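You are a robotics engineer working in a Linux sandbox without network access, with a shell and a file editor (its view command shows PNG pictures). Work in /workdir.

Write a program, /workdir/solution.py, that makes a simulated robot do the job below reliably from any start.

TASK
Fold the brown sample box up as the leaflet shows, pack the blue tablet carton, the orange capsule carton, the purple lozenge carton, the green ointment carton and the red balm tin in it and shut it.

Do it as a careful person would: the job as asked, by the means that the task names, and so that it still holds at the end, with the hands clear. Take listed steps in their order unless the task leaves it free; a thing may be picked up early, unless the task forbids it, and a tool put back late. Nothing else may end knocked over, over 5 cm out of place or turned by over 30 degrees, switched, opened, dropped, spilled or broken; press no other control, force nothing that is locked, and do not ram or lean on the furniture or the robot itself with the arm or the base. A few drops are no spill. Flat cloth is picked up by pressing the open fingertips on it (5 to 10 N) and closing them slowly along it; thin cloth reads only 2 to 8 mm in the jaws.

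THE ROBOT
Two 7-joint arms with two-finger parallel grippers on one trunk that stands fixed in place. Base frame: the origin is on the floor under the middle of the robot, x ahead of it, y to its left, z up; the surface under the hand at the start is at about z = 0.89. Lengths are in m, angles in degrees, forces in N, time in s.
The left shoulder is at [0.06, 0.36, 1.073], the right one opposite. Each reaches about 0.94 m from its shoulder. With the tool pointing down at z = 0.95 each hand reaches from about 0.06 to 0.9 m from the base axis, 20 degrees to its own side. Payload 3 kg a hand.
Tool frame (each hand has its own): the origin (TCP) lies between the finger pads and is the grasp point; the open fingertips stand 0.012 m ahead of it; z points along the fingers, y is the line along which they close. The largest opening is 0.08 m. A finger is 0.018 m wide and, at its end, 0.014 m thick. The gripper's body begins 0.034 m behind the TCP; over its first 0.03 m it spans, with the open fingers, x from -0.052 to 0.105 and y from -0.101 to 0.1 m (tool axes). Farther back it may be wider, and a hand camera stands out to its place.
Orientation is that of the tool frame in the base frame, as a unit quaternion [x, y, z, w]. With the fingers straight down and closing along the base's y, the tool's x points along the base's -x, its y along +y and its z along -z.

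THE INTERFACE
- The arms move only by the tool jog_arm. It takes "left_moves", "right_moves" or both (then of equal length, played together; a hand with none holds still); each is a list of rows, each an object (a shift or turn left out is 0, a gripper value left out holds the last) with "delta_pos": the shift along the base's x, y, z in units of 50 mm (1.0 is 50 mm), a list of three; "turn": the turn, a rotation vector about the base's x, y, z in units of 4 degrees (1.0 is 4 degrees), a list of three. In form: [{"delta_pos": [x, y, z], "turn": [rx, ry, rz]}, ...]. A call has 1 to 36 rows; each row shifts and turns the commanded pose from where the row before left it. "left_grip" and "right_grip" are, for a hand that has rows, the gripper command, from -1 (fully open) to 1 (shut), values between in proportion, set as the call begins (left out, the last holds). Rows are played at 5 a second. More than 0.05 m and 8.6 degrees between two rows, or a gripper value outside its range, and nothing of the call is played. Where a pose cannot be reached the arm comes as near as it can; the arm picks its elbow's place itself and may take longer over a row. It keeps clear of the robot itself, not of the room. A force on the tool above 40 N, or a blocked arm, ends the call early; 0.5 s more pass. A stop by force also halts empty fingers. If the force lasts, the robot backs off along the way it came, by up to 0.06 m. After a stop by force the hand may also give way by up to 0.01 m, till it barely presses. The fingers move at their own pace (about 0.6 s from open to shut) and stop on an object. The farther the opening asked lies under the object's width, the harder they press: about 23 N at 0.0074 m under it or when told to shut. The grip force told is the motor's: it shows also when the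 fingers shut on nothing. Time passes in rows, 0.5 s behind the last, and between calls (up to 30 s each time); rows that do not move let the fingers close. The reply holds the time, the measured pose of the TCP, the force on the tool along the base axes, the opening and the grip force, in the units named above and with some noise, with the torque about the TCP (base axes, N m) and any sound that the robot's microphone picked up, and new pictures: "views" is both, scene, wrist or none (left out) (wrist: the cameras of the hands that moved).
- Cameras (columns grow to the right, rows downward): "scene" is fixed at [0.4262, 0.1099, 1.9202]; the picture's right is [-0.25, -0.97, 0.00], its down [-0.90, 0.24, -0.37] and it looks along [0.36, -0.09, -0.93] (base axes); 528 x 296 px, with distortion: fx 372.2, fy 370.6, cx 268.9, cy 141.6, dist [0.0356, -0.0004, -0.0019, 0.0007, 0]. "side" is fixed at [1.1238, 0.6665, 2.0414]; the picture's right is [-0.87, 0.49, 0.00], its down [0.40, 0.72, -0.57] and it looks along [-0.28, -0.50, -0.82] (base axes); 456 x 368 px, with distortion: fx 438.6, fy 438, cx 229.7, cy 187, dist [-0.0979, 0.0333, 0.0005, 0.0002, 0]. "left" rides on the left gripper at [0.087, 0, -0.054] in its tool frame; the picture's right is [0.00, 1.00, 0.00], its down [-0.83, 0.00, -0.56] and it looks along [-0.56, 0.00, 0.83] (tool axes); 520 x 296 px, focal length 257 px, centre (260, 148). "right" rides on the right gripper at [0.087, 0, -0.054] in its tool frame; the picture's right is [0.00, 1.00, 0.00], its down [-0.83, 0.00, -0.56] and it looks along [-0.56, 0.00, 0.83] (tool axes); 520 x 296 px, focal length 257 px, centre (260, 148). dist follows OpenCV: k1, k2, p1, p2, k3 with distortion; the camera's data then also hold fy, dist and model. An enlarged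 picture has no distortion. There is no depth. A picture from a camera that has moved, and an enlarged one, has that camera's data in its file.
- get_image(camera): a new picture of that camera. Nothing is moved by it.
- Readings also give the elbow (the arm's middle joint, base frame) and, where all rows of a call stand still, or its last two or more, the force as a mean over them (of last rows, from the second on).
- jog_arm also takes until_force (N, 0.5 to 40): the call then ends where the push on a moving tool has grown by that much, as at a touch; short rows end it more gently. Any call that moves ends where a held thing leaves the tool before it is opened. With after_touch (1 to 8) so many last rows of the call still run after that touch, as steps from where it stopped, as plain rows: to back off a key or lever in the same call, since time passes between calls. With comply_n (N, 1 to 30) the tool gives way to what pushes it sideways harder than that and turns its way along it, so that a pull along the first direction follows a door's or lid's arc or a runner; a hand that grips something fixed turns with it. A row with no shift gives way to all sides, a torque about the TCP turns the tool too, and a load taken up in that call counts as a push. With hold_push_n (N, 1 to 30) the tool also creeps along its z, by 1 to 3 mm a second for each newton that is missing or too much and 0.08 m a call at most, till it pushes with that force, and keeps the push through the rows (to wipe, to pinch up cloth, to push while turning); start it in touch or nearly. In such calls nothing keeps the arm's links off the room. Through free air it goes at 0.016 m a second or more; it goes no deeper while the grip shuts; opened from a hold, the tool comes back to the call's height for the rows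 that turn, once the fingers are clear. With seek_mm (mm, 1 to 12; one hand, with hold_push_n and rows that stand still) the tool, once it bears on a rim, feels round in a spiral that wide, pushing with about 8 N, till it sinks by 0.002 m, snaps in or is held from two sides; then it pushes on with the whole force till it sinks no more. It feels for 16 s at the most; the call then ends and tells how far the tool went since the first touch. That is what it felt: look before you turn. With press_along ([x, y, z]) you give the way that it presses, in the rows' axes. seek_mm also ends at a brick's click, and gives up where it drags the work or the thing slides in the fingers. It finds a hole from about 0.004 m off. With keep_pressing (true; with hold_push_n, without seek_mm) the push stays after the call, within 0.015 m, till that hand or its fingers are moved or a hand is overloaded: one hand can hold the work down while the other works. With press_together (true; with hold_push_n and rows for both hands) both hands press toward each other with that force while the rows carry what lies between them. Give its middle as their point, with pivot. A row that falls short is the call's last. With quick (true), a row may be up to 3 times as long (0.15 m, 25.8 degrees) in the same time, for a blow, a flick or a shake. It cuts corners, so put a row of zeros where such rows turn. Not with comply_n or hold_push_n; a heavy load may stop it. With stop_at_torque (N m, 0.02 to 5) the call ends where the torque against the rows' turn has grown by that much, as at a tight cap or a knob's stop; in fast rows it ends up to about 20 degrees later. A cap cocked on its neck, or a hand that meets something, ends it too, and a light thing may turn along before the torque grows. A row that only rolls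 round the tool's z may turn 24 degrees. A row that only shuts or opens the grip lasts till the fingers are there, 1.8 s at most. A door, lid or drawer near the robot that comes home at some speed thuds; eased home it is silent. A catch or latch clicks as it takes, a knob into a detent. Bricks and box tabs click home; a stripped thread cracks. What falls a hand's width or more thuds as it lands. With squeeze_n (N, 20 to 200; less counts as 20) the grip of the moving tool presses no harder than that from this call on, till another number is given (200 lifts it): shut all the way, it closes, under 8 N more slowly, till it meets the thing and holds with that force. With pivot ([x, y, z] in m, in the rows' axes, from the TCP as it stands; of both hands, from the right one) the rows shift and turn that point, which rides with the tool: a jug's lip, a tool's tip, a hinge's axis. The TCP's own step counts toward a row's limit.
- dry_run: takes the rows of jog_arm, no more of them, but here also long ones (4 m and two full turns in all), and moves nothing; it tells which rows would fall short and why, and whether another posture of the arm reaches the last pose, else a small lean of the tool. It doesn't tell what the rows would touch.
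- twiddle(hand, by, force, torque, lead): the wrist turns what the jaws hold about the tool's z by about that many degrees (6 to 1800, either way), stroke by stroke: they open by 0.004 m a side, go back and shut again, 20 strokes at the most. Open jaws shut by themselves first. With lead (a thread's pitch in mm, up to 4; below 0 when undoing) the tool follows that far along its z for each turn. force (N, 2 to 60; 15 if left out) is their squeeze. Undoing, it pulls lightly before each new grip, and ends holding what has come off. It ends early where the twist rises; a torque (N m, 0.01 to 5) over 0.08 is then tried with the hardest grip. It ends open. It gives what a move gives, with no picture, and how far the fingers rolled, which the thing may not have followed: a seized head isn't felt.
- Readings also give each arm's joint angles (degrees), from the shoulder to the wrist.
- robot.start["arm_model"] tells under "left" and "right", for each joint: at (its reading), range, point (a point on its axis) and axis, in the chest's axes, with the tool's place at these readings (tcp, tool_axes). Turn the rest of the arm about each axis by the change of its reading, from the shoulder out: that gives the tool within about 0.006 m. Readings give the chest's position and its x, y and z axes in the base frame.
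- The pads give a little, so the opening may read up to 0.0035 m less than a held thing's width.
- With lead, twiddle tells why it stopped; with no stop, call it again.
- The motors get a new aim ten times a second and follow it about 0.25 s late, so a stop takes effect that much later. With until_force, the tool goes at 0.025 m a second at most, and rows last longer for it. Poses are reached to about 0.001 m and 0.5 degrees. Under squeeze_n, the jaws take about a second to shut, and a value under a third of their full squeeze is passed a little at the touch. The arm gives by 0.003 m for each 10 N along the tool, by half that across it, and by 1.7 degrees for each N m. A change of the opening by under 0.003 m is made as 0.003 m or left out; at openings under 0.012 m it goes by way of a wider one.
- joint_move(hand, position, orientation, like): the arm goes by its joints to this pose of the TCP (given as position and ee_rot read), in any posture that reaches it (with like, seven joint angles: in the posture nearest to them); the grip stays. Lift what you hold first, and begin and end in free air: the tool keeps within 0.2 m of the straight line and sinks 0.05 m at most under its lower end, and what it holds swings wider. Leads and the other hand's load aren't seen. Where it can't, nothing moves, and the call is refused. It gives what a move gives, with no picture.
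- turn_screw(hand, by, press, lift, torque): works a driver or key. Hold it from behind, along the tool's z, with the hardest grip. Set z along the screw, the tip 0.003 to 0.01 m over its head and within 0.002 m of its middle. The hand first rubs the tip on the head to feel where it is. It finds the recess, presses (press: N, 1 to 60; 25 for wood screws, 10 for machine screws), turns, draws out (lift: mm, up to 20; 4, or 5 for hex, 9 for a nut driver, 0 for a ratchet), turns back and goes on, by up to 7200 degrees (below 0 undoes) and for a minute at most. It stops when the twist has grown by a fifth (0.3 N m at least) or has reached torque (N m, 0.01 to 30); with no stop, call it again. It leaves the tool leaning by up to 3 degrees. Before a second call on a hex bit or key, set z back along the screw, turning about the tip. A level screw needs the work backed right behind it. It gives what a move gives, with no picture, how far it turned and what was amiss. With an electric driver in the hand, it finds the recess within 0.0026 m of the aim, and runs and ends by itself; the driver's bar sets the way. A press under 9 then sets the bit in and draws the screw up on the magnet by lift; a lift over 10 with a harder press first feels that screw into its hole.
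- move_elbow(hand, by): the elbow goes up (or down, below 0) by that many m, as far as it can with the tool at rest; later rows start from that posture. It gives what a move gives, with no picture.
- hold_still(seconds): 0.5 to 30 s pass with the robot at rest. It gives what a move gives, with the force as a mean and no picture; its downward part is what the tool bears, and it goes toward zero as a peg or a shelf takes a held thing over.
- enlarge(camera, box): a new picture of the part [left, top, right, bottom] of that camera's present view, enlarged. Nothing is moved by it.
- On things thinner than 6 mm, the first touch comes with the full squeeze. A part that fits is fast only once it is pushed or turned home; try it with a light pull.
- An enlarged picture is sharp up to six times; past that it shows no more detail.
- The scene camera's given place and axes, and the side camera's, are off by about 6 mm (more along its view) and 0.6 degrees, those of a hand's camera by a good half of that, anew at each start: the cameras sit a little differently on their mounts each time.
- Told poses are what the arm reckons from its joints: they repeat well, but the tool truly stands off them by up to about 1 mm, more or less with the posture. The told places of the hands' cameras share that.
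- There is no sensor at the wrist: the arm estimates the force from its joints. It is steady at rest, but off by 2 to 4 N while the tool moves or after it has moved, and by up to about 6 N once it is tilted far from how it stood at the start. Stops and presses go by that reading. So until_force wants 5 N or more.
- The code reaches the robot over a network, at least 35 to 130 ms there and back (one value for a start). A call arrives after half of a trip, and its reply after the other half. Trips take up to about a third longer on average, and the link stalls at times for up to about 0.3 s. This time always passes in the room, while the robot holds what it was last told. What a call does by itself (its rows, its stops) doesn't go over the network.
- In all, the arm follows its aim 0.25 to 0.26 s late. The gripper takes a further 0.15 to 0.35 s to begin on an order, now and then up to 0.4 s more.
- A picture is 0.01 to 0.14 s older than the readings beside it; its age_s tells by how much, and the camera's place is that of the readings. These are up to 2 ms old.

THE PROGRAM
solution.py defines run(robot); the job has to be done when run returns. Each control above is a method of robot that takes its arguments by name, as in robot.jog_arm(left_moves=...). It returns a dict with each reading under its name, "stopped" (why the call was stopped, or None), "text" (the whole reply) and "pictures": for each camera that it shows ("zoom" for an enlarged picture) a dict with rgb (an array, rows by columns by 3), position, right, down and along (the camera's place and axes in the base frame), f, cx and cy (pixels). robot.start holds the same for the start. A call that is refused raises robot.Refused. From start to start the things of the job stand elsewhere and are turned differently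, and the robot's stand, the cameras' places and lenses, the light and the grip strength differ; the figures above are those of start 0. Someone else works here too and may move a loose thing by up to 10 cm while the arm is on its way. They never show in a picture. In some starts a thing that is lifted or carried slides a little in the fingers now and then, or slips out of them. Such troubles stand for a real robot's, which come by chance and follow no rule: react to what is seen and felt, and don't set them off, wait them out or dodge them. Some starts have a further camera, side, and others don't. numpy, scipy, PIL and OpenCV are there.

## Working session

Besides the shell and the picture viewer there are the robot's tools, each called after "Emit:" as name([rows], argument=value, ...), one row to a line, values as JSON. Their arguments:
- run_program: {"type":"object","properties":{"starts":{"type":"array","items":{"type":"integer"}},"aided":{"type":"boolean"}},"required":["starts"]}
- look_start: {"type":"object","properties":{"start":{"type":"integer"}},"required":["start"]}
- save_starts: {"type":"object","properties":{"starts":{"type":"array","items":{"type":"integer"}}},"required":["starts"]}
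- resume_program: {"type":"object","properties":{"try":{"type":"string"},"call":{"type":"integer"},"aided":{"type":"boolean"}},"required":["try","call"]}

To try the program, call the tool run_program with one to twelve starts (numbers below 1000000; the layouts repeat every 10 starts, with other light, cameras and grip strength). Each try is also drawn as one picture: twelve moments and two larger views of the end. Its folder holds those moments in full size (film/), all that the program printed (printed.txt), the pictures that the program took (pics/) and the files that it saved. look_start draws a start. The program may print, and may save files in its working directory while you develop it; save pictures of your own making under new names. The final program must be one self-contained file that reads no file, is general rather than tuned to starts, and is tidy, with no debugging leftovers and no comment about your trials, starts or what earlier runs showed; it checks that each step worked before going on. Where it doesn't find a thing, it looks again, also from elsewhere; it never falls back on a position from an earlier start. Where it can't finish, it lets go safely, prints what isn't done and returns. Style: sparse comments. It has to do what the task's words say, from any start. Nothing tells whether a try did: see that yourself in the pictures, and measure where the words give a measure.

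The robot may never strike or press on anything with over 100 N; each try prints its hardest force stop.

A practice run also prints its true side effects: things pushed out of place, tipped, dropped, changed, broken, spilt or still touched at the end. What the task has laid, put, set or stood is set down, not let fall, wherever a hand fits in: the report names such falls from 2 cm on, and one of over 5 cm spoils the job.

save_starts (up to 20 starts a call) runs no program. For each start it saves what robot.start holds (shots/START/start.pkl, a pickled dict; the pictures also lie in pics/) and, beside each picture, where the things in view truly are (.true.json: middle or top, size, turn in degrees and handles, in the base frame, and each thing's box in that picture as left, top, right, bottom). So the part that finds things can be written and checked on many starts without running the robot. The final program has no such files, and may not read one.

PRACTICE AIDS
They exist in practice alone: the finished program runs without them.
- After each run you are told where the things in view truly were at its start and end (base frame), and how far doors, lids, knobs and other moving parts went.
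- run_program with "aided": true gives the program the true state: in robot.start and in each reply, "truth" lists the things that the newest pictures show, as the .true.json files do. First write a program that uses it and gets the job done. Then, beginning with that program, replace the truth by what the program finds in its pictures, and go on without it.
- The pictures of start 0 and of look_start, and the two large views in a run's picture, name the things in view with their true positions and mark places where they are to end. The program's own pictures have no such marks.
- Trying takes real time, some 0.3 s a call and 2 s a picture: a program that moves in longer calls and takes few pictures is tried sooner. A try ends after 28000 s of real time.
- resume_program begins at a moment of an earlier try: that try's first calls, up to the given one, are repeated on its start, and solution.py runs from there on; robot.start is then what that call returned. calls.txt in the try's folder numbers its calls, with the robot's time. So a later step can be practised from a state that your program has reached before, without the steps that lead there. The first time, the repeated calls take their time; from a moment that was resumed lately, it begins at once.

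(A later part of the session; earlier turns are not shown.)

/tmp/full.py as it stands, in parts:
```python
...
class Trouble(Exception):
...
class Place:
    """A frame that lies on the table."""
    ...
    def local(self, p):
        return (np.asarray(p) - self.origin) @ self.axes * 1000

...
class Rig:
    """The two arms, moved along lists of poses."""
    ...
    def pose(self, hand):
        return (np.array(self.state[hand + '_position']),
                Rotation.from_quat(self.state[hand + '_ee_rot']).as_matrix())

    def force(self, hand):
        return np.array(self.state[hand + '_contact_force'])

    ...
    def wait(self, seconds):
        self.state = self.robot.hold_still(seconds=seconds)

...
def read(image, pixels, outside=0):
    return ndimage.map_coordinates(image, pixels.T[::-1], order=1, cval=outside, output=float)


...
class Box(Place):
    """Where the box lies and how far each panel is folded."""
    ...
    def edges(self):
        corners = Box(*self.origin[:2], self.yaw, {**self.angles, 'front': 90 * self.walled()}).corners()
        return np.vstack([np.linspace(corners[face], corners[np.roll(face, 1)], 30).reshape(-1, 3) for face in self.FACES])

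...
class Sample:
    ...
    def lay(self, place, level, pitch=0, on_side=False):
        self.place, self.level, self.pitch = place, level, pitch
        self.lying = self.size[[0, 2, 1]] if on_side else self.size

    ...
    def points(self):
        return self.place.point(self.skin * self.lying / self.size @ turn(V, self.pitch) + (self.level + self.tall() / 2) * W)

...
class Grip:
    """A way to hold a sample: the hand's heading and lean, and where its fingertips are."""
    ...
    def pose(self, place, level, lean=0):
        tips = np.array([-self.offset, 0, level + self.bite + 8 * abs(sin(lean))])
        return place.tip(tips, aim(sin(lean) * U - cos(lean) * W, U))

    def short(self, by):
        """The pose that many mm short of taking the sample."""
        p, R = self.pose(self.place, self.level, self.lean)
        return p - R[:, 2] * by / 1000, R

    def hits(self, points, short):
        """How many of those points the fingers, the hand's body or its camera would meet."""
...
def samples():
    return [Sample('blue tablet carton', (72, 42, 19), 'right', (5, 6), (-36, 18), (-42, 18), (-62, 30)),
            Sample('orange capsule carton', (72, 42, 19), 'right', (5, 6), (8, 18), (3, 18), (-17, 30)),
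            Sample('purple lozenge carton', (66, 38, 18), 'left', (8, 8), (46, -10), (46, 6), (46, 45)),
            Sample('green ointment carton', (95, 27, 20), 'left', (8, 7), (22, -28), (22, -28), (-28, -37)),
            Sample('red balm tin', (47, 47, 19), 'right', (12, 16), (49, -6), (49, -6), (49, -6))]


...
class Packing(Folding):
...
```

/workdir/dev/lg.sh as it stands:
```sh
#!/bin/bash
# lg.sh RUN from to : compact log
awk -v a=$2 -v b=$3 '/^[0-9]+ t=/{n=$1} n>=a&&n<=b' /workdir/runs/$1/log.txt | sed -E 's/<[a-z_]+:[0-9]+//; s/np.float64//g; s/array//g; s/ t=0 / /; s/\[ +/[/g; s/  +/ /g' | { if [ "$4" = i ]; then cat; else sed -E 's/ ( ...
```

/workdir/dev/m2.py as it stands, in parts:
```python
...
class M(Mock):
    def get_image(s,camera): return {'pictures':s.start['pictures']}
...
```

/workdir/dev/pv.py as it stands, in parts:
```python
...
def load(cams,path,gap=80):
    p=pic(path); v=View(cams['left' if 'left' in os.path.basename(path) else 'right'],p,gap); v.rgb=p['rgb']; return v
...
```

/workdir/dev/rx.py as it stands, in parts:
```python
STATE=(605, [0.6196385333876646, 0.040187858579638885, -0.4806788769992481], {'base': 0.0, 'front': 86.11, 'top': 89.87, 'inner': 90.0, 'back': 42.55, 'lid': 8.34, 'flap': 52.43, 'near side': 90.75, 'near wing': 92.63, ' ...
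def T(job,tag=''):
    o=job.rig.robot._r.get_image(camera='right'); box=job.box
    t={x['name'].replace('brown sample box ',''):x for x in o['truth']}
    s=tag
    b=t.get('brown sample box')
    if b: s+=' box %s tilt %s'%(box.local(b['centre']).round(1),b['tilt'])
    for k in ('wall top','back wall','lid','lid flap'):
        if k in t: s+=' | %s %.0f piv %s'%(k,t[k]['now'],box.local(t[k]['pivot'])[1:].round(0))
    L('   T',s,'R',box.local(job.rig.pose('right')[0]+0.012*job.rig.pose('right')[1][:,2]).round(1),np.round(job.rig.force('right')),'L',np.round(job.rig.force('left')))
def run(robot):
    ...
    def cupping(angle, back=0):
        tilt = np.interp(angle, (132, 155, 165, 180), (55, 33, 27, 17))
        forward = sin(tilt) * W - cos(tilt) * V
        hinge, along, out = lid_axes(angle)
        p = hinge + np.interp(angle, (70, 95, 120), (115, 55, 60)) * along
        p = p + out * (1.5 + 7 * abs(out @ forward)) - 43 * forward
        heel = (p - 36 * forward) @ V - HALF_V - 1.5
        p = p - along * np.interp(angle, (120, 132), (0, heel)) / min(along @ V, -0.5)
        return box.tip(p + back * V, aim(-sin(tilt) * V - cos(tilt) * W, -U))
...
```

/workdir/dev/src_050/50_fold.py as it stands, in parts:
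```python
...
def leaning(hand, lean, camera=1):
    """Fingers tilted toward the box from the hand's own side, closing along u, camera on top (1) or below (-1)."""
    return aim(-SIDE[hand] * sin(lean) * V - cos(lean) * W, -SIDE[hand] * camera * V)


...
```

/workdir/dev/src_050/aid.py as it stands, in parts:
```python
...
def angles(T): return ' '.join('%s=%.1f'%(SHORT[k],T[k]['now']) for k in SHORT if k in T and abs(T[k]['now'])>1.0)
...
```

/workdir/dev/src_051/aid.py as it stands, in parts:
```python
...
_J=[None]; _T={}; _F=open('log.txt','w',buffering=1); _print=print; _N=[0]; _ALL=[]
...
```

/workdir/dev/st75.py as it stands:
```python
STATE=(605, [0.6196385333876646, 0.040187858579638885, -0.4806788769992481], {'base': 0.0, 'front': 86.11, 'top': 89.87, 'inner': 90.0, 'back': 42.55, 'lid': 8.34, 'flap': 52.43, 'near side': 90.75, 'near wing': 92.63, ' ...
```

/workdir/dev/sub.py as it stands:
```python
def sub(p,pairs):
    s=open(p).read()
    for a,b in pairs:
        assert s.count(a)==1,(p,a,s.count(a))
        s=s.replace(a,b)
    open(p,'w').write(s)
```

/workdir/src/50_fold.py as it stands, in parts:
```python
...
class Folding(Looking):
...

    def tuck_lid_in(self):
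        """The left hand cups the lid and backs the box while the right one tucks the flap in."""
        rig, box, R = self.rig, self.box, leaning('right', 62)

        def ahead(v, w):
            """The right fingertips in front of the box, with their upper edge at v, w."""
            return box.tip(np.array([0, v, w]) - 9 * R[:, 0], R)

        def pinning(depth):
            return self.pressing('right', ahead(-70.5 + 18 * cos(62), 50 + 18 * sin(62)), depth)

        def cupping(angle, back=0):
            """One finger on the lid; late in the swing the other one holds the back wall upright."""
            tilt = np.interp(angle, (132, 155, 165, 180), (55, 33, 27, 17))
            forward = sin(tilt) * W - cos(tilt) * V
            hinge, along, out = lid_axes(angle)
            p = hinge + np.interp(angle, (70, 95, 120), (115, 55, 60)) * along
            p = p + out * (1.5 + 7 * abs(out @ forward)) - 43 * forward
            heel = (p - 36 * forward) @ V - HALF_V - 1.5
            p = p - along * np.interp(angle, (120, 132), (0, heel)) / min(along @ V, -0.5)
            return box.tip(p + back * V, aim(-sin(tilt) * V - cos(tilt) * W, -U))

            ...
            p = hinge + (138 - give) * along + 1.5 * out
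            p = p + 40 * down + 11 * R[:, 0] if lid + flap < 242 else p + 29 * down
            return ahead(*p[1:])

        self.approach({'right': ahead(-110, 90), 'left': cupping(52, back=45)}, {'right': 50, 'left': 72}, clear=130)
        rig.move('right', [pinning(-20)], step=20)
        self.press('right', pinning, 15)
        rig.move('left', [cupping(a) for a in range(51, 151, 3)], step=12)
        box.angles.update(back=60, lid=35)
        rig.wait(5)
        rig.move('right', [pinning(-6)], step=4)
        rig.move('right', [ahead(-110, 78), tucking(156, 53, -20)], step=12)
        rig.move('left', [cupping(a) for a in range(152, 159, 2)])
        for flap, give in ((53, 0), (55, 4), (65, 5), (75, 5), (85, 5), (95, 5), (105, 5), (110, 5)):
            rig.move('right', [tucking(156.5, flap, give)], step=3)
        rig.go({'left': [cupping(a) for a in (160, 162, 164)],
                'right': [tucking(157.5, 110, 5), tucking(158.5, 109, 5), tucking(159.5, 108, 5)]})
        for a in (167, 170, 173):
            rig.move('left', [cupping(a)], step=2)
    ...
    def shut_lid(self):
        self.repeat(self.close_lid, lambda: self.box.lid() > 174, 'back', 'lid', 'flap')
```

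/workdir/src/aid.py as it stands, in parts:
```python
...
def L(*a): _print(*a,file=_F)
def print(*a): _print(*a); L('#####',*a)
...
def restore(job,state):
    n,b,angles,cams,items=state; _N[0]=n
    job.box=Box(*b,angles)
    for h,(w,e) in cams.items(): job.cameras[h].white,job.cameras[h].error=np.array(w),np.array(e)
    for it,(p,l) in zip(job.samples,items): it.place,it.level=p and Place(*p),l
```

```bash
cd /workdir; python3 - <<'E'
import sys; sys.path.insert(0,'dev')
from sub import sub
sub('src/50_fold.py',[("""            p = hinge + np.interp(angle, (70, 95, 120), (115, 55, 60)) * along
""","""            p = hinge + np.interp(angle, (70, 110), (115, nearest)) * along
"""),
("""        rig, box, R = self.rig, self.box, leaning('right', 62)

        def ahead""","""        rig, box, R = self.rig, self.box, leaning('right', 62)
        # Sliding up a stiff lid would tip the box; behind a slack one the back wall leans, so the hand goes lower.
        nearest = np.interp(box.angles['lid'], (30, 45), (72, 60))

        def ahead"""),
("""        box.angles.update(back=60, lid=35)
        rig.wait(5)
""","""        box.angles.update(back=50, lid=30)
        rig.wait(5)
        if rig.force('right')[2] < 8:
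            raise Trouble('the box slid away under the lid')
""")])
E
cat > dev/x1.py <<'E'
def T(job,tag=''):
    o=job.rig.robot._r.get_image(camera='right'); box=job.box
    t={x['name'].replace('brown sample box ',''):x for x in o['truth']}
    s=tag
    b=t.get('brown sample box')
    if b: s+=' box %s tilt %s'%(box.local(b['centre']).round(1),b['tilt'])
    for k in ('wall top','back wall','lid','lid flap'):
        if k in t: s+=' | %s %.0f piv %s'%(k,t[k]['now'],box.local(t[k]['pivot'])[1:].round(0))
    L('   T',s,'R',box.local(job.rig.pose('right')[0]+0.012*job.rig.pose('right')[1][:,2]).round(1),np.round(job.rig.force('right')),'L',np.round(job.rig.force('left')))
_mv=Rig.move
def _m(s,hand,path,*a,**k):
    if hand=='left' and len(path)==34 and _sys._getframe(1).f_code.co_name=='tuck_lid_in':
        _mv(s,hand,path[:16],*a,**k); T(_J[0],'96')
        for i in range(16,34,3):
            _mv(s,hand,path[i:i+3],*a,**k); T(_J[0],str(51+3*(i+2)))
        return
    return _mv(s,hand,path,*a,**k)
Rig.move=_m
def run(robot):
    job=Packing(robot); restore(job,STATE)
    job.shut_lid()
E
cat dev/st75.py dev/x1.py > dev/rx.py; dev/b.sh rx.py
```

```text
(no output)
```

Emit:
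resume_program(try="054_start75", call=605, aided=true)

```text
start 75: the program ran to its end; ended at 1434 s after 49 calls; force stops 0; side effects: none; picture: runs/057_start75/film.png
truly, at the start (base frame, m): brown sample box middle [0.671, -0.022, 0.891], turned 12.0 degrees; blue tablet carton middle [0.62, -0.293, 0.903], turned -108.0 degrees; brown sample box inside top [0.67, -0.02, 0.893], turned 12.0 degrees; orange capsule carton middle [0.691, -0.316, 0.903], turned -108.0 degrees; purple lozenge carton middle [0.917, 0.295, 0.903], turned -171.0 degrees; green ointment carton middle [0.93, 0.211, 0.904], turned -171.0 degrees; red balm tin middle [0.763, -0.339, 0.903], turned -108.0 degrees; brown sample box lid flap middle [0.615, 0.251, 0.891], turned to 0.0 degrees (shut 90.0, open 0.0); brown sample box lid middle [0.633, 0.164, 0.891], turned to -0.0 degrees (shut 90.0, open 0.0); brown sample box left lid wing middle [0.524, 0.145, 0.891], turned to 0.0 degrees (shut 90.0, open 0.0); brown sample box right lid wing middle [0.74, 0.189, 0.891], turned to 0.0 degrees (shut 90.0, open 0.0); brown sample box back wall middle [0.651, 0.074, 0.891], turned to -0.0 degrees (shut 90.0, open 0.0); brown sample box left back ear middle [0.534, 0.049, 0.891], turned to 0.0 degrees (shut 90.0, open 0.0); brown sample box right back ear middle [0.769, 0.097, 0.891], turned to 0.0 degrees (shut 90.0, open 0.0); brown sample box left front ear middle [0.573, -0.144, 0.891], turned to -0.0 degrees (shut 90.0, open 0.0); steel sample tray middle [0.691, -0.316, 0.896], turned -108.0 degrees
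truly, at the end (base frame, m): brown sample box middle [0.62, 0.038, 0.891], turned -1.0 degrees; blue tablet carton middle [0.556, 0.069, 0.902], turned -90.0 degrees; brown sample box inside top [0.62, 0.04, 0.893], turned -1.0 degrees; orange capsule carton middle [0.6, 0.069, 0.902], turned -92.0 degrees; purple lozenge carton middle [0.667, 0.084, 0.902], turned 180.0 degrees; green ointment carton middle [0.59, 0.004, 0.903], turned 180.0 degrees; red balm tin middle [0.665, 0.034, 0.902], turned -109.0 degrees; brown sample box wall top middle [0.619, -0.033, 0.939], turned to 87.9 degrees (shut 90.0, open 0.0); brown sample box front wall middle [0.619, -0.036, 0.915], turned to 89.4 degrees (shut 90.0, open 0.0); brown sample box lid flap middle [0.619, -0.024, 0.921], turned to 87.5 degrees (shut 90.0, open 0.0); brown sample box inner wall middle [0.619, -0.029, 0.916], turned to 91.3 degrees (shut 90.0, open 0.0); brown sample box lid middle [0.62, 0.046, 0.939], turned to 91.9 degrees (shut 90.0, open 0.0); steel sample tray middle [0.691, -0.316, 0.896], turned -108.0 degrees; brown sample box left lid wing middle [0.528, 0.043, 0.922], turned to 92.2 degrees (shut 90.0, open 0.0); brown sample box left side middle [0.523, 0.04, 0.915], turned to 89.2 degrees (shut 90.0, open 0.0); brown sample box right side middle [0.717, 0.037, 0.915], turned to 89.2 degrees (shut 90.0, open 0.0)
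truly, parts that move: brown sample box lid flap turns from 90 (shut) to 0 (open) degrees: 0 at the start, 0 to 122.6 on the way, 87.5 at the end; brown sample box lid turns from 90 (shut) to 0 (open) degrees: -0 at the start, -0 to 91.9 on the way, 91.9 at the end; brown sample box left lid wing turns from 90 (shut) to 0 (open) degrees: 0 at the start, 0 to 92.8 on the way, 92.2 at the end; brown sample box right lid wing turns from 90 (shut) to 0 (open) degrees: 0 at the start, 0 to 93.3 on the way, 92.8 at the end; brown sample box back wall turns from 90 (shut) to 0 (open) degrees: -0 at the start, -0 to 90.6 on the way, 87.3 at the end; brown sample box left back ear turns from 90 (shut) to 0 (open) degrees: 0 at the start, 0 to 90.1 on the way, 89.4 at the end; brown sample box right back ear turns from 90 (shut) to 0 (open) degrees: 0 at the start, 0 to 90.1 on the way, 89.4 at the end; brown sample box left front ear turns from 90 (shut) to 0 (open) degrees: -0 at the start, -0 to -0 on the way, -0 at the end
```

```bash
cd /workdir; grep -v PIC runs/057_start75/log.txt | cut -c1-230
```

```text
606 t=1368 approach:795<tuck_lid_in:1254 | L [  0.4 252.3  86.2] F[ 0 -2  1] o72.0 g0 | R [   0.4 -114.8   81.2] F[-2 -1 -1] o49.8 g0
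   overhang n=191 beyond=0.00 on=1.00
   overhang n=93 beyond=0.00 on=1.00
609 t=1370 _m:1613<tuck_lid_in:1255 | R [ -0.4 -65.2  77.8] F[-1  0  0] o49.8 g0
610 t=1371 _m:1613<press:892 | R [ -0.1 -65.9  65. ] F[-1 -1  0] o49.8 g0
611 t=1372 _m:1613<press:894 | R [  0.2 -67.1  57.9] F[-1 -2 16] o49.8 g0
612 t=1373 _m:1613<press:896 | R [  0.3 -67.1  57.9] F[-1 -2 16] o49.8 g0
613 t=1377 _m:1609<tuck_lid_in:1257 | L [ -0.9  95.7 100.4] F[1 0 2] o71.8 g0
   T 96 box [ 0.4 -0.2  1. ] tilt 0 | wall top 88 piv [-74.  48.] | back wall 87 piv [74.  2.] | lid 10 piv [77. 48.] | lid flap 55 piv [ 59. 185.] R [  0.2 -67.1  57.9] [-1. -2. 16.] L [ 1. -0.  2.]
614 t=1379 _m:1611<tuck_lid_in:1257 | L [-0.4 82.4 89.8] F[-3  0  3] o72.0 g0
   T 105 box [ 0.4 -0.2  1. ] tilt 0 | wall top 88 piv [-74.  48.] | back wall 90 piv [74.  1.] | lid 15 piv [74. 48.] R [  0.2 -67.1  57.8] [-1. -1. 16.] L [-3. -0.  3.]
615 t=1380 _m:1611<tuck_lid_in:1257 | L [-0.5 72.1 81.3] F[1 0 4] o72.2 g0
   T 114 box [ 0.4 -0.2  1. ] tilt 0 | wall top 88 piv [-74.  48.] | back wall 90 piv [74.  1.] | lid 23 piv [74. 48.] R [  0.2 -67.1  57.9] [-1. -1. 15.] L [ 1. -0.  4.]
616 t=1381 _m:1611<tuck_lid_in:1257 | L [-0.4 60.2 77.4] F[0 3 2] o71.8 g0
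   T 123 box [ 0.4 -0.2  3. ] tilt 1 | wall top 88 piv [-75.  48.] | back wall 91 piv [74.  4.] | lid 32 piv [73. 51.] R [  0.3 -67.2  57.9] [-1. -2. 16.] L [0. 3. 2.]
617 t=1382 _m:1611<tuck_lid_in:1257 | L [-0.3 55.6 67.5] F[0 1 4] o72.4 g1
   T 132 box [ 0.4 -0.2  1. ] tilt 0 | wall top 88 piv [-74.  48.] | back wall 90 piv [74.  1.] | lid 40 piv [74. 48.] | lid flap 55 piv [-16. 153.] R [  0.2 -67.1  57.9] [-1. -2. 15.] L [0. 1. 4.]
618 t=1384 _m:1611<tuck_lid_in:1257 | L [ 0.2 51.3 64.4] F[0 2 3] o71.8 g0
   T 141 box [ 0.4 -0.2  1. ] tilt 0 | wall top 88 piv [-74.  48.] | back wall 90 piv [74.  1.] | lid 50 piv [74. 48.] | lid flap 55 piv [-32. 136.] R [  0.2 -67.2  57.8] [-1. -2. 16.] L [0. 2. 3.]
619 t=1385 _m:1611<tuck_lid_in:1257 | L [ 0.  47.4 61.9] F[-1  4  3] o72.0 g0
   T 150 box [ 0.4 -0.2  1. ] tilt 0 | wall top 88 piv [-74.  48.] | back wall 90 piv [74.  1.] | lid 59 piv [74. 48.] | lid flap 55 piv [-45. 119.] R [  0.2 -67.1  57.9] [-1. -2. 15.] L [-1.  4.  3.]
620 t=1391 tuck_lid_in:1259<close_lid:1283 | L [ 0.1 47.3 61.9] F[0 3 3] o72.0 g0 | R [  0.2 -67.1  57.9] F[-1 -2 15] o49.8 g0
621 t=1392 _m:1613<tuck_lid_in:1262 | R [ -0.3 -65.5  64.4] F[-3 -1 -1] o49.8 g0
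622 t=1394 _m:1613<tuck_lid_in:1263 | R [  -0.1 -104.7   96.9] F[-1  0  0] o49.8 g0
623 t=1396 _m:1613<tuck_lid_in:1264 | L [ 0.3 44.7 56.5] F[0 1 2] o72.0 g0
624 t=1398 _m:1613<tuck_lid_in:1266 | R [ -0.3 -86.5  87. ] F[-2  0 -1] o49.8 g0
625 t=1399 _m:1613<tuck_lid_in:1266 | R [ -0.1 -82.8  84. ] F[-1 -2 -1] o49.8 g0
626 t=1400 _m:1613<tuck_lid_in:1266 | R [ -0.6 -77.4  78. ] F[ 0 -2  1] o49.8 g0
627 t=1401 _m:1613<tuck_lid_in:1266 | R [ -0.6 -72.9  72.5] F[-2 -2  1] o49.8 g0
628 t=1402 _m:1613<tuck_lid_in:1266 | R [  0.2 -67.8  69.1] F[-1 -4  1] o49.8 g0
629 t=1403 _m:1613<tuck_lid_in:1266 | R [  0.  -64.   66.4] F[-2 -4  0] o49.8 g0
630 t=1404 _m:1613<tuck_lid_in:1266 | R [ -0.3 -59.2  64.8] F[-1 -4  1] o49.8 g0
631 t=1405 _m:1613<tuck_lid_in:1266 | R [ -0.2 -56.2  64.4] F[ 0 -5  0] o49.8 g0
632 t=1406 tuck_lid_in:1267<close_lid:1283 | L [ 0.8 45.2 53.6] F[0 3 5] o72.0 g1 | R [ -0.6 -58.4  57.4] F[-1 -2  0] o49.8 g0
633 t=1407 _m:1613<tuck_lid_in:1270 | L [ 0.6 45.1 51.9] F[1 5 7] o71.8 g0
634 t=1408 _m:1613<tuck_lid_in:1270 | L [ 1.  44.5 50.4] F[2 6 7] o71.8 g0
635 t=1409 _m:1613<tuck_lid_in:1270 | L [ 1.3 44.2 49.8] F[ 0  7 10] o71.6 g0
636 t=1410 _m:1613<tuck_lid_in:1272 | R [ -0.5 -62.8  56.8] F[ 1 -2 -2] o49.8 g0
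637 t=1411 _m:1613<tuck_lid_in:1272 | R [ -0.5 -67.1  58.2] F[ 0 -2  1] o49.8 g0
638 t=1413 _m:1613<tuck_lid_in:1272 | R [ -0.4 -72.2  58.2] F[-1  0 -1] o49.8 g0
639 t=1415 _m:1613<tuck_lid_in:1273 | R [  -0.5 -133.6   71.6] F[-1  0  1] o49.8 g0
640 t=1416 _m:1613<tuck_lid_in:1274 | L [-0.4 41.1 40.2] F[0 0 4] o72.0 g0
641 t=1426 tuck_lid_in:1275<close_lid:1283 | L [-0.3 40.9 40.1] F[1 0 3] o72.0 g0 | R [  -0.5 -133.8   71.2] F[0 0 1] o49.8 g0
642 t=1428 _m:1613<tuck_lid_in:1277 | L [-0.3 41.  40.2] F[1 0 2] o80.0 g0
643 t=1429 _m:1613<let_go:912 | L [-0.3 41.  51.5] F[ 1  0 -1] o80.0 g0
644 t=1430 _m:1613<let_go:913 | L [ -0.   59.1 134.4] F[1 1 0] o80.0 g0
645 t=1434 park:212<look:764 | L [ -0.8 311.6 224. ] F[ 1 -1  1] o80.0 g0 | R [  -0.5 -187.   222.6] F[-2  0  0] o79.8 g0 J [ -1  10 -17 108  56  91  57] [ 13   4  -8 116  65  71  66] jog_arm
   settle 0.99
LOOK [0.6205 0.0374] -0.8 true at (array([-0.5,  0.6]), np.float64(-0.2)) front=84 top=90 inner=90 back=87 lid=92 flap=88 ns=88 nw=93 nfe=86 nbe=87 fs=90 fw=93 ffe=85 fbe=90
```

```bash
cd /workdir; python3 - <<'E'
import sys; sys.path.insert(0,'dev')
from sub import sub
sub('src/50_fold.py',[("np.interp(angle, (120, 132), (0, heel))","np.interp(angle, (124, 132), (0, heel))")])
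E
cat dev/lg2.sh; grep -n "#####" runs/054_start72/log.txt | cut -c1-200; dev/lg2.sh 054_start72 "FORCED drop purple" 1 3 75 pur
```

```text
#!/bin/bash
# lg2.sh RUN pattern nth before after [colours]
n=$(grep -n "$2" /workdir/runs/$1/log.txt | sed -n "$3p" | cut -d: -f1)
sed -n "$((n>$4?n-$4:1)),$((n+$5))p" /workdir/runs/$1/log.txt | sed -E 's/<[a-z_]+:[0-9]+//; s/np.float64//g; s/array//g; s/\[ +/[/g; s/  +/ /g; s/ (nfe|ffe|nbe|fbe|front|top|inner|ns|fs|nw|fw|flap)=-?[0-9]+//g; s/ t=0 / /; s/approached as far as the arm can: //; s/\(the readings.*//; s/; the commanded.*//' | python3 -c "
import sys,re
keep='$6'
for l in sys.stdin:
    l=re.sub(r' (blu|ora|pur|gre|red)\[[^]]*\]-?[0-9]+(T[0-9.]+)?',lambda m:m.group(0) if m.group(1) in keep else '',l.rstrip())
    if 'settle 0' in l or 'settle 1' in l or 'overhang' in l and 'beyond=0.00' in l: continue
    print(l[:190])
"
30:##### Trying again: stopped in row 1 (left hand): the held thing left the tool; the commanded pose is now the measured one
257:##### Trying again: stopped in row 2 (left hand): the force on the tool passed its limit at 40 N (the readings are from after the stop); the commanded pose is now the measured one
466:##### FORCED drop blue tablet carton [ -36. -103.    0.]
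468:##### Trying again: forced
590:##### FORCED drop purple lozenge carton [ 56. -10.   0.]
592:##### Trying again: forced
618:##### Trying again: the purple lozenge carton is not between the fingers
643:##### Trying again: the purple lozenge carton is not between the fingers
668:##### Trying again: the purple lozenge carton is not between the fingers
693:##### Trying again: the purple lozenge carton is not between the fingers
718:##### Trying again: the purple lozenge carton is not between the fingers
742:##### Trying again: the purple lozenge carton is not between the fingers
753:##### Stopped: the purple lozenge carton is not in the box. Not done: packing, shutting the lid.
484 t=1135 carry:1365 | L [175.2 70.4 65.1] F[1 0 2] o37.2 g21
485 t=1137 carry:1365 | L [148.4 -8.6 65.2] F[0 1 2] o37.2 g22
486 t=1139 carry:1365 | L [55.9 -8.4 65.4] F[2 0 1] o37.2 g22
##### FORCED drop purple lozenge carton [56. -10. 0.]
487 t=1140 _c:1608 | L [56. -8.4 65.6] F[2 0 1] o54.3 g0
##### Trying again: forced
488 t=1142 back_off:849 | L [56. -8.6 67.6] F[2 0 1] o64.3 g0
489 t=1144 back_off:851 | L [55.4 -8.3 152.8] F[0 1 0] o64.3 g0
490 t=1146 back_off:849 | R [-1. -188.5 227.9] F[2 -1 1] o79.9 g0
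491 t=1154 park:212 | L [12.7 244.7 220.2] F[1 -1 2] o79.9 g0 | R [0.5 -188.4 223.4] F[2 -2 1] o79.9 g0 J [0 6 -7 110 48 77 9] [20 5 -15 115 65 71 66] jog_arm
492 t=1156 park:212 | L [0.8 312. 223.6] F[-1 0 1] o79.9 g0 | R [0.4 -188.4 223.4] F[2 -2 1] o79.9 g0 J [-6 9 -12 108 55 90 57] [20 5 -15 115 65 71 66] jog_arm
493 look:764 PIC left lid=8 BOX [0.6 -1.2] -0 pur[55 -8 12]177
494 look:764 PIC right lid=8 BOX [0.6 -1.2] -0 pur[55 -8 12]177
LOOK [0.6192 0.0422] 0.0 true at (([0.8, -1.2]), (-0.0)) back=37 lid=8
495 t=1165 inspect:827 | L [52.8 54.8 211.2] F[-1 -2 2] o79.9 g0
496 t=1168 inspect:827 | L [64.8 -4.1 146.6] F[1 -1 2] o79.9 g0
497 inspect:827 PIC left back=37 lid=8 BOX [0.8 -1.2] -0 pur[55 -8 12]177
498 t=1172 inspect:827 | L [66.7 -4.2 147. ] F[-1 -1 2] o79.9 g0
499 inspect:827 PIC left back=37 lid=8 BOX [0.8 -1.2] -0 pur[55 -8 12]177
500 t=1178 inspect:827 | L [66.3 -4.3 147.2] F[1 -1 1] o79.9 g0
501 inspect:827 PIC left back=37 lid=8 BOX [0.8 -1.2] -0 pur[55 -8 12]177
 POSED purple 0.39 [55.9 -7.2 11.7] x [-1. 0.03 -0.05] z [-0.04 0.05 1. ] TRUE (([54.8, -8.2, 12. ]), 177, 0)
 LAID purple [0.675 0.035] -2 level 3.0 pitch 0 [66. 38. 18.] upset False
502 t=1188 hover:1314 | L [56.9 -7.4 145.7] F[1 -1 3] o54.0 g0
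503 t=1189 hover:1314 | L [56.2 -7.1 82.1] F[0 0 0] o54.0 g0
504 hover:1315 PIC left back=37 BOX [0.8 -1.2] -0 pur[55 -8 12]177
 SIGHT purple True (([0.675, 0.034]), -3, 3) ('true at', ([-1. , -0.1]), 0) [0.63, 0.41, 0.93, 0.63, 0.64, 0.41, 0.91, 0.61]
505 t=1194 step_over:1334 | L [57. -8.7 81.3] F[0 1 2] o75.0 g0
506 t=1196 take:1340 | L [57.3 -8.8 46.7] F[-2 1 19] o74.8 g0
507 t=1197 take:1341 | L [60.3 -9.3 46.2] F[0 -2 5] o75.0 g0
##### Trying again: the purple lozenge carton is not between the fingers
508 t=1198 back_off:849 | L [60.4 -9.1 46.9] F[0 -1 3] o79.9 g0
509 t=1201 back_off:851 | L [56.7 -8.5 132.5] F[0 1 0] o79.9 g0
510 t=1203 back_off:849 | R [0.9 -188.3 225.4] F[2 -1 -1] o79.9 g0
511 t=1210 park:212 | L [-0.1 312.7 224. ] F[0 -1 2] o79.9 g0 | R [-0.3 -187.4 223.9] F[1 -1 0] o79.9 g0 J [0 9 -19 109 56 91 57] [20 5 -14 116 65 71 66] jog_arm
512 look:764 PIC left lid=7 BOX [5.8 -2.2] -0 pur[59 -9 12]177
513 look:764 PIC right lid=7 BOX [5.8 -2.2] -0 pur[59 -9 12]177
LOOK [0.6243 0.041 ] 0.1 true at (([0.7, -1. ]), (-0.1)) back=36 lid=6
514 t=1218 inspect:827 | L [40.7 52.2 208.5] F[1 1 1] o79.9 g0
515 t=1221 inspect:827 | L [51. -7.1 144. ] F[0 -1 1] o79.9 g0
516 inspect:827 PIC left back=35 BOX [0.7 -1. ] -0 pur[54 -8 12]177
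517 t=1226 inspect:827 | L [51.1 -7.6 139.6] F[1 -1 3] o79.9 g0
518 inspect:827 PIC left back=35 BOX [0.7 -1. ] -0 pur[54 -8 12]177
519 t=1231 inspect:827 | L [50.4 -7.2 140.4] F[2 0 0] o79.9 g0
520 inspect:827 PIC left back=35 BOX [0.7 -1. ] -0 pur[54 -8 12]177
 POSED purple 0.39 [56.3 -6.6 10.3] x [-1. 0.05 -0.03] z [-0.03 0.02 1. ] TRUE (([53.7, -8.1, 12. ]), 177, 0)
 LAID purple [0.681 0.035] -3 level 3.0 pitch 0 [66. 38. 18.] upset False
521 t=1241 hover:1314 | L [57. -7.3 142.3] F[-1 1 2] o53.9 g0
522 t=1242 hover:1314 | L [57.1 -7.2 81.9] F[1 0 2] o53.9 g0
523 hover:1315 PIC left back=35 BOX [0.7 -1. ] -0 pur[54 -8 12]177
 SIGHT purple True (([0.68 , 0.034]), -3, 3) ('true at', ([-1.7, -0.7]), 0) [0.63, 0.33, 0.94, 0.64, 0.63, 0.33, 0.94, 0.62]
524 t=1248 step_over:1334 | L [56.3 -7.6 81.6] F[1 -1 2] o79.9 g0
525 t=1249 take:1340 | L [57.8 -6.9 46.5] F[-3 3 18] o79.7 g0
526 t=1250 take:1341 | L [59.2 -7.5 46.3] F[1 -1 3] o79.9 g0
##### Trying again: the purple lozenge carton is not between the fingers
527 t=1251 back_off:849 | L [59.3 -7.5 47.4] F[0 -1 1] o79.9 g0
528 t=1254 back_off:851 | L [56.3 -7.1 133.2] F[0 0 0] o79.9 g0
529 t=1256 back_off:849 | R [-5.1 -186.4 225.7] F[1 -1 0] o79.9 g0
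530 t=1263 park:212 | L [0.6 310.8 224.2] F[0 -3 2] o79.9 g0 | R [-0.1 -187.5 223.3] F[2 -1 0] o79.9 g0 J [4 10 -23 108 57 91 57] [19 6 -14 114 65 71 66] jog_arm
531 look:764 PIC left lid=7 BOX [3.7 -1. ] -0 pur[58 -8 12]177
532 look:764 PIC right lid=7 BOX [3.7 -1. ] -0 pur[58 -8 12]177
LOOK [0.6279 0.0407] 0.0 true at (([0.1, -0.7]), (-0.0)) back=35 lid=5
533 t=1271 inspect:827 | L [42.3 54. 204.5] F[1 3 2] o79.9 g0
534 t=1274 inspect:827 | L [52.3 -4.6 140.8] F[0 -1 2] o79.9 g0
535 inspect:827 PIC left back=34 BOX [0.1 -0.7] -0 pur[54 -8 12]177
536 t=1279 inspect:827 | L [52.3 -8.4 140.1] F[0 1 1] o79.9 g0
537 inspect:827 PIC left back=34 BOX [0.1 -0.7] -0 pur[54 -8 12]177
538 t=1284 inspect:827 | L [52.5 -6.7 140.5] F[-2 0 2] o79.9 g0
539 inspect:827 PIC left back=34 BOX [0.1 -0.7] -0 pur[54 -8 12]177
 POSED purple 0.38 [56.1 -6.6 10.7] x [-1. 0.04 -0.04] z [-0.04 0.03 1. ] TRUE (([54.1, -7.7, 12. ]), 177, 0)
 LAID purple [0.684 0.034] -2 level 3.0 pitch 0 [66. 38. 18.] upset False
540 t=1294 hover:1314 | L [55.9 -7. 121.6] F[0 0 1] o53.9 g0
541 t=1296 hover:1314 | L [55.4 -6.9 82.4] F[2 0 2] o53.9 g0
542 hover:1315 PIC left back=34 BOX [0.1 -0.7] -0 pur[54 -8 12]177
 SIGHT purple True (([0.683, 0.033]), -3, 3) ('true at', ([-1.2, -0.1]), 0) [0.69, 0.34, 0.94, 0.64, 0.64, 0.33, 0.93, 0.63]
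543 t=1300 step_over:1334 | L [56.1 -7.7 82.1] F[1 0 2] o79.9 g0
```

```bash
cd /workdir; ls runs/054_start72/ | tr '\n' ' ' | cut -c1-1500; cat dev/mock.py | head -40; cat > /tmp/g.py <<'E'
import pickle,sys
exec(open('/tmp/full.py').read())
st=pickle.load(open('runs/054_start72/state_0494.pkl','rb'))
print(st[4]); 
box=Box(*st[1],st[2]); S=samples()
for it,(p,l) in zip(S,st[4]): it.place,it.level=p and Place(*p),l; print(it.name,box.local(it.place.origin).round(),it.place.yaw,l)
it=S[2]; it.lay(Place(0.675,0.034,-3),3)
for lean in (0,15,20):
  for turned,part in [(0, 0), (0, 0.33), (0, -0.33), (90, 0)]:
    for play in (16,9):
        g=Grip(it,lean,turned,part,play)
        print(lean,turned,part,play,g.hits(box.edges(),0),[g.hits(e.points(),0) for e in S if e is not it])
E
python3 /tmp/g.py
```

```text
calls.txt film film.png log.txt pics posed_0032.pkl posed_0399.pkl posed_0416.pkl posed_0501.pkl posed_0520.pkl posed_0539.pkl posed_0559.pkl posed_0577.pkl posed_0596.pkl printed.txt solution.py state_0006.pkl state_0025.pkl state_0050.pkl state_0070.pkl state_0097.pkl state_0107.pkl state_0135.pkl state_0161.pkl state_0187.pkl state_0217.pkl state_0232.pkl state_0254.pkl state_0270.pkl state_0299.pkl state_0326.pkl state_0354.pkl state_0376.pkl state_0392.pkl state_0445.pkl state_0474.pkl state_0494.pkl state_0513.pkl state_0532.pkl state_0552.pkl state_0570.pkl state_0589.pkl state_0607.pkl truth.pkl 
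"""kinematic mock: prints waypoints in the box frame"""
import sys,pickle,numpy as np
from scipy.spatial.transform import Rotation as Rot
class Refused(Exception): pass
class Mock:
    Refused=Refused
    def __init__(s):
        s.start=pickle.load(open('/workdir/shots/0/start.pkl','rb')); s.st={k:v for k,v in s.start.items() if k not in('pictures','arm_model')}
        s.st.update(text='',stopped=None); s.trace=[]
    def jog_arm(s,**k):
        n=0
        for h in('left','right'):
            rows=k.get(h+'_moves') or []; n=max(n,len(rows)); assert len(rows)<=36
            if h+'_grip' in k: s.st[h+'_opening']=(1-k[h+'_grip'])*0.04
            for r in rows:
                d=np.array(r['delta_pos'])*.05; t=np.array(r['turn'])*4
                assert np.linalg.norm(d)<=.05 and np.linalg.norm(t)<=8.6
                s.st[h+'_position']=(np.array(s.st[h+'_position'])+d).tolist()
                s.st[h+'_ee_rot']=(Rot.from_rotvec(t,degrees=True)*Rot.from_quat(s.st[h+'_ee_rot'])).as_quat().tolist()
                s.trace.append((h,np.array(s.st[h+'_position']),Rot.from_quat(s.st[h+'_ee_rot']).as_matrix(),s.st[h+'_opening']))
        s.st['clock']+=n*.2+.6
        return dict(s.st)
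    def hold_still(s,seconds): s.st['clock']+=seconds; return dict(s.st)
    def move_elbow(s,**k): return dict(s.st)
    def get_image(s,camera): return dict(s.st)
[([np.float64(0.5578157649944362), np.float64(0.07035942646503603), np.float64(-89.39269332540528)], 3), ([np.float64(0.6034936566233245), np.float64(0.07170806690914756), np.float64(-90.15071060971115)], 3), ([np.float64(0.68517985368745), np.float64(0.03818412892915862), np.float64(-3.390518847371717)], 0), ([np.float64(0.6911043206983509), np.float64(0.4391502063013175), np.float64(0.2806749420935546)], 0), ([np.float64(0.747792719489017), np.float64(-0.3029503631064998), np.float64(-90.0)], 4)]
blue tablet carton [-61.  28.   0.] -89.39269332540528 3
orange capsule carton [-16.  30.   0.] -90.15071060971115 3
purple lozenge carton [66. -4.  0.] -3.390518847371717 0
green ointment carton [ 72. 397.   0.] 0.2806749420935546 0
red balm tin [ 128. -345.    0.] -90.0 4
0 0 0 16 84 [np.int64(0), np.int64(0), np.int64(0), np.int64(0)]
0 0 0 9 84 [np.int64(0), np.int64(0), np.int64(0), np.int64(0)]
0 0 0.33 16 296 [np.int64(0), np.int64(0), np.int64(0), np.int64(0)]
0 0 0.33 9 296 [np.int64(0), np.int64(0), np.int64(0), np.int64(0)]
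0 0 -0.33 16 344 [np.int64(0), np.int64(0), np.int64(0), np.int64(0)]
0 0 -0.33 9 344 [np.int64(0), np.int64(0), np.int64(0), np.int64(0)]
0 90 0 16 16 [np.int64(0), np.int64(8), np.int64(0), np.int64(0)]
0 90 0 9 16 [np.int64(0), np.int64(4), np.int64(0), np.int64(0)]
15 0 0 16 108 [np.int64(0), np.int64(0), np.int64(0), np.int64(0)]
15 0 0 9 108 [np.int64(0), np.int64(0), np.int64(0), np.int64(0)]
15 0 0.33 16 300 [np.int64(0), np.int64(0), np.int64(0), np.int64(0)]
15 0 0.33 9 300 [np.int64(0), np.int64(0), np.int64(0), np.int64(0)]
15 0 -0.33 16 360 [np.int64(0), np.int64(0), np.int64(0), np.int64(0)]
15 0 -0.33 9 360 [np.int64(0), np.int64(0), np.int64(0), np.int64(0)]
15 90 0 16 666 [np.int64(0), np.int64(5), np.int64(0), np.int64(0)]
15 90 0 9 666 [np.int64(0), np.int64(2), np.int64(0), np.int64(0)]
20 0 0 16 284 [np.int64(0), np.int64(0), np.int64(0), np.int64(0)]
20 0 0 9 284 [np.int64(0), np.int64(0), np.int64(0), np.int64(0)]
20 0 0.33 16 316 [np.int64(0), np.int64(0), np.int64(0), np.int64(0)]
20 0 0.33 9 316 [np.int64(0), np.int64(0), np.int64(0), np.int64(0)]
20 0 -0.33 16 374 [np.int64(0), np.int64(0), np.int64(0), np.int64(0)]
20 0 -0.33 9 374 [np.int64(0), np.int64(0), np.int64(0), np.int64(0)]
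20 90 0 16 876 [np.int64(0), np.int64(5), np.int64(0), np.int64(0)]
20 90 0 9 874 [np.int64(0), np.int64(2), np.int64(0), np.int64(0)]
```

```bash
cd /workdir; cat >> /tmp/g.py <<'E'
print(st[2])
g=Grip(it,0,0,0,16); p,R=g.short(0); pts=box.edges()
x, y, z = ((pts - p) @ R * 1000).T
fingers = (abs(x) < 11) & (abs(y) < g.gap / 2 + 15) & (z < 13)
body = ((abs(x) < 34) & (abs(y) < 102) | (abs(x - 60) < 47) & (abs(y) < 25)) & (z < -33)
print(np.unique(box.local(pts[fingers]).round(),axis=0)); print(np.unique(box.local(pts[body]).round(),axis=0))
E
python3 /tmp/g.py | tail -50
```

```text
20 0 0.33 16 316 [np.int64(0), np.int64(0), np.int64(0), np.int64(0)]
20 0 0.33 9 316 [np.int64(0), np.int64(0), np.int64(0), np.int64(0)]
20 0 -0.33 16 374 [np.int64(0), np.int64(0), np.int64(0), np.int64(0)]
20 0 -0.33 9 374 [np.int64(0), np.int64(0), np.int64(0), np.int64(0)]
20 90 0 16 876 [np.int64(0), np.int64(5), np.int64(0), np.int64(0)]
20 90 0 9 874 [np.int64(0), np.int64(2), np.int64(0), np.int64(0)]
{'base': 0.0, 'front': np.float64(114.11077254032425), 'top': np.float64(56.0), 'inner': np.float64(52.0), 'back': np.float64(37.43358998012207), 'lid': np.float64(7.9401018729893655), 'flap': np.float64(53.18838217874261), 'near side': np.float64(90.01302182484699), 'near wing': np.float64(90.81878518418597), 'near front ear': np.float64(86.27408019927718), 'near back ear': np.float64(92.54429990556795), 'far side': np.float64(89.60370569010567), 'far wing': np.float64(91.10165033953082), 'far front ear': np.float64(84.69360619807694), 'far back ear': np.float64(86.12830212288718)}
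[[ 45. -24.  36.]
 [ 45. -23.  39.]
 [ 46. -24.  36.]
 [ 46. -23.  39.]
 [ 47. -24.  36.]
 [ 47. -23.  39.]
 [ 48. -24.  36.]
 [ 48. -23.  39.]
 [ 49. -24.  36.]
 [ 49. -23.  39.]
 [ 50. -24.  36.]
 [ 50. -23.  39.]
 [ 51. -24.  36.]
 [ 51. -23.  39.]
 [ 52. -24.  36.]
 [ 52. -23.  39.]
 [ 53. -24.  36.]
 [ 53. -23.  39.]
 [ 54. -24.  36.]
 [ 54. -23.  39.]
 [ 55. -24.  36.]
 [ 55. -23.  39.]
 [ 56. -24.  36.]
 [ 56. -23.  39.]
 [ 57. -24.  36.]
 [ 57. -23.  39.]
 [ 58. -24.  36.]
 [ 58. -23.  39.]
 [ 60. -24.  36.]
 [ 60. -23.  39.]
 [ 61. -24.  36.]
 [ 61. -23.  39.]
 [ 62. -24.  36.]
 [ 62. -23.  39.]
 [ 63. -24.  36.]
 [ 63. -23.  39.]
 [ 64. -24.  36.]
 [ 64. -23.  39.]
 [ 65. -24.  36.]
 [ 65. -23.  39.]
 [ 66. -24.  36.]
 [ 66. -23.  39.]]
[]
```

```bash
cd /workdir; dev/lg.sh 054_start72 236 285 x 200; grep -c . runs/054_start7*/log.txt; for s in 70 71 72 73 74 75 76 77 78 79; do echo $s $(grep "^LOOK" runs/054_start$s/log.txt | tail -1 | grep -o "front=[0-9]* top=[0-9]* inner=[0-9]*"); done
```

```text
236 t=560 hold_wall:1151 | R [-44.4 -70.9 25. ] F[0 1 1] o35.7 g0
237 t=562 pinch:916 | R [-44.4 -70.9 25.1] F[0 1 1] o9.2 g38
238 t=563 push_lid_up:1177 | R [-44.7 -73.7 25.1] F[-1 1 0] o9.2 g38
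239 t=565 push_lid_up:1178 | L [-45.1 292.6 10. ] F[1 3 2] o0.0 g27
240 t=567 push_lid_up:1179 | L [-44.9 294.4 38.7] F[-1 3 3] o0.0 g28 | R [-44.8 -70.7 25. ] F[-1 -1 0] o9.2 g38
241 t=568 push_lid_up:1181 | R [-44.8 -69.8 24.8] F[-4 -1 13] o9.2 g38
242 t=576 push_lid_up:1182 | L [-45.5 63.6 136.4] F[1 1 5] o0.0 g27
243 t=578 push_lid_up:1182 | L [-45.5 79.1 49.5] F[-1 4 4] o0.0 g28
244 t=580 _w:1631 | L [-45.6 78.9 49.6] F[-1 4 4] o0.0 g28 | R [-44.5 -69.6 24.6] F[-3 -1 10] o9.2 g38
245 t=585 push_lid_up:1184 | L [-45. 237.7 123. ] F[-1 0 2] o0.0 g28
246 t=586 push_lid_up:1186 | L [-44.8 307.7 122.8] F[0 0 2] o0.0 g28
247 t=589 push_lid_up:1187 | L [-73.8 473.1 220.3] F[0 0 2] o0.0 g28
248 t=591 push_lid_up:1188 | R [-44.3 -71.3 25. ] F[-1 1 0] o9.2 g39
249 t=592 push_lid_up:1190 | R [-44.6 -70.5 24.7] F[-1 1 0] o9.2 g38
250 t=593 release:920 | R [-44.7 -70.7 24.8] F[-2 1 0] o30.2 g0
251 t=594 release:921 | R [-44.1 -70.8 85. ] F[0 2 1] o30.2 g0
252 t=599 park:212 | L [0.2 311.3 223.3] F[-1 0 3] o79.7 g0 | R [0.8 -188.1 224.4] F[0 -1 -1] o79.8 g0 J [6 6 -11 114 60 79 62] [20 7 -30 112 61 84 60] jog_arm
253 look:764 PIC left ffe=90 front=89 top=89 inner=90 lid=10 BOX [0. 0.] 0
254 look:764 PIC right ffe=90 front=89 top=89 inner=90 lid=10 BOX [0. 0.] 0
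 settle 0.92
LOOK [0.6242 -0.0788] -0.2 true at (([0.8, -1.2]), (0.2)) front=113 top=56 inner=52 back=42 lid=10 ns=90 nfe=87 nbe=88 fs=89 ffe=85 fbe=86
255 t=606 approach:795 | L [-0.5 139.9 132.8] F[2 0 1] o69.6 g0 | R [-45.8 -69.9 69.2] F[-1 1 1] o35.6 g0
256 <genexpr>:790 PIC right ns=89 nfe=90 front=89 top=89 inner=90 lid=10 BOX [0.8 -1.2] 0
 overhang n=133 beyond=0.00 on=1.00
257 <genexpr>:790 PIC left ns=89 nfe=90 front=89 top=89 inner=90 lid=10 BOX [0.8 -1.2] 0
 overhang n=137 beyond=0.00 on=1.00
258 t=608 hold_wall:1151 | R [-43.9 -70.6 25. ] F[-1 2 1] o35.6 g0
259 t=609 pinch:916 | R [-43.8 -70.7 25.1] F[-1 2 1] o9.2 g38
260 t=610 press_lid_back:1201 | R [-44.1 -71.1 25. ] F[-2 1 14] o9.2 g38
261 t=616 press_lid_back:1202 | L [0.5 166.8 2.7] F[-3 7 10] o69.6 g0
262 t=628 _w:1631 | L [0.6 166.6 2.7] F[-2 6 10] o69.6 g0 | R [-44.2 -71.1 24.7] F[0 1 10] o9.2 g38
263 t=630 press_lid_back:1205 | L [0.4 166. 72.5] F[-1 1 0] o69.6 g0
264 t=632 press_lid_back:1206 | R [-44.1 -71. 25.5] F[-1 3 0] o9.2 g38
265 t=633 release:920 | R [-44.1 -71. 25.5] F[-1 3 0] o30.2 g0
266 t=635 release:921 | R [-44.9 -70.9 84.5] F[-1 3 0] o30.2 g0
267 t=640 park:212 | L [0.6 311.6 223.3] F[-2 0 0] o79.7 g0 | R [-0.3 -188.2 224.5] F[1 0 0] o79.7 g0 J [6 6 -10 113 60 79 62] [22 7 -32 113 61 84 60] jog_arm
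268 t=641 park:222 | L [0.6 311.4 223.3] F[-1 1 0] o79.7 g0 | R [-0.2 -188. 223.7] F[3 -1 1] o79.7 g0 J [6 6 -10 113 60 79 62] [-2 6 -7 113 59 82 61] joint_move
269 look:764 PIC left nfe=90 ffe=90 front=89 top=88 inner=91 lid=4 BOX [-0.2 -0.2] 0
270 look:764 PIC right nfe=90 ffe=90 front=89 top=88 inner=91 lid=4 BOX [-0.2 -0.2] 0
 settle 0.95
LOOK [0.6245 -0.0781] -0.2 true at (([-0.5, -0.9]), (0.2)) front=114 top=56 inner=52 back=4 lid=4 ns=89 nfe=87 nbe=89 fs=90 ffe=86 fbe=86
271 t=651 approach:795 | L [38.4 270.4 109.8] F[-1 1 2] o79.7 g0 | R [-46.7 111.3 119.2] F[0 1 1] o69.6 g0
272 t=654 approach:795 | L [46.2 262.4 88.1] F[-1 1 3] o79.7 g0 | R [-60.3 196.7 48.3] F[-2 3 1] o69.6 g0
273 <genexpr>:790 PIC left ns=89 fs=89 nbe=86 fbe=85 back=4 lid=4 BOX [-0.5 -0.9] 0
 overhang n=127 beyond=0.00 on=0.97
274 <genexpr>:790 PIC right ns=89 fs=89 nbe=86 fbe=85 back=4 lid=4 BOX [-0.5 -0.9] 0
 overhang n=51 beyond=0.00 on=1.00
275 t=655 press:892 | R [-60.6 195.6 14.5] F[-1 3 2] o69.6 g0
276 t=657 press:894 | R [-60.7 196.5 9.3] F[-1 3 22] o69.6 g0
277 t=658 press:896 | R [-60.8 196.3 9.3] F[-1 3 26] o69.6 g0
278 t=659 hold:909 | L [44.8 262.6 31.8] F[1 1 1] o79.7 g0
279 t=660 press:892 | L [44.4 263. 7.9] F[-1 1 3] o79.7 g0
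280 t=661 press:894 | L [44.5 263.2 1.3] F[-5 0 19] o79.2 g0
281 t=662 press:896 | L [44.5 263.2 1.3] F[-8 1 25] o79.2 g0
282 t=663 fold_panel:978 | L [45. 262.9 1.7] F[-5 7 22] o67.6 g12
283 t=665 fold_panel:979 | L [45.4 263.8 1.4] F[-5 9 23] o65.2 g11
284 t=667 fold_panel:986 | L [45.4 262.9 9. ] F[-2 11 18] o63.4 g17
285 t=669 fold_panel:987 | L [45.1 259.1 14.9] F[0 1 1] o58.0 g0
runs/054_start70/log.txt:922
runs/054_start71/log.txt:956
runs/054_start72/log.txt:753
runs/054_start73/log.txt:838
runs/054_start74/log.txt:858
runs/054_start75/log.txt:817
runs/054_start76/log.txt:972
runs/054_start77/log.txt:1010
runs/054_start78/log.txt:949
runs/054_start79/log.txt:925
70 front=85 top=90 inner=90
71 front=86 top=90 inner=90
72 front=112 top=56 inner=52
73 front=89 top=91 inner=90
74 front=84 top=90 inner=90
75 front=87 top=90 inner=90
76 front=87 top=89 inner=90
77 front=86 top=89 inner=90
78 front=85 top=90 inner=90
79 front=86 top=90 inner=90
```

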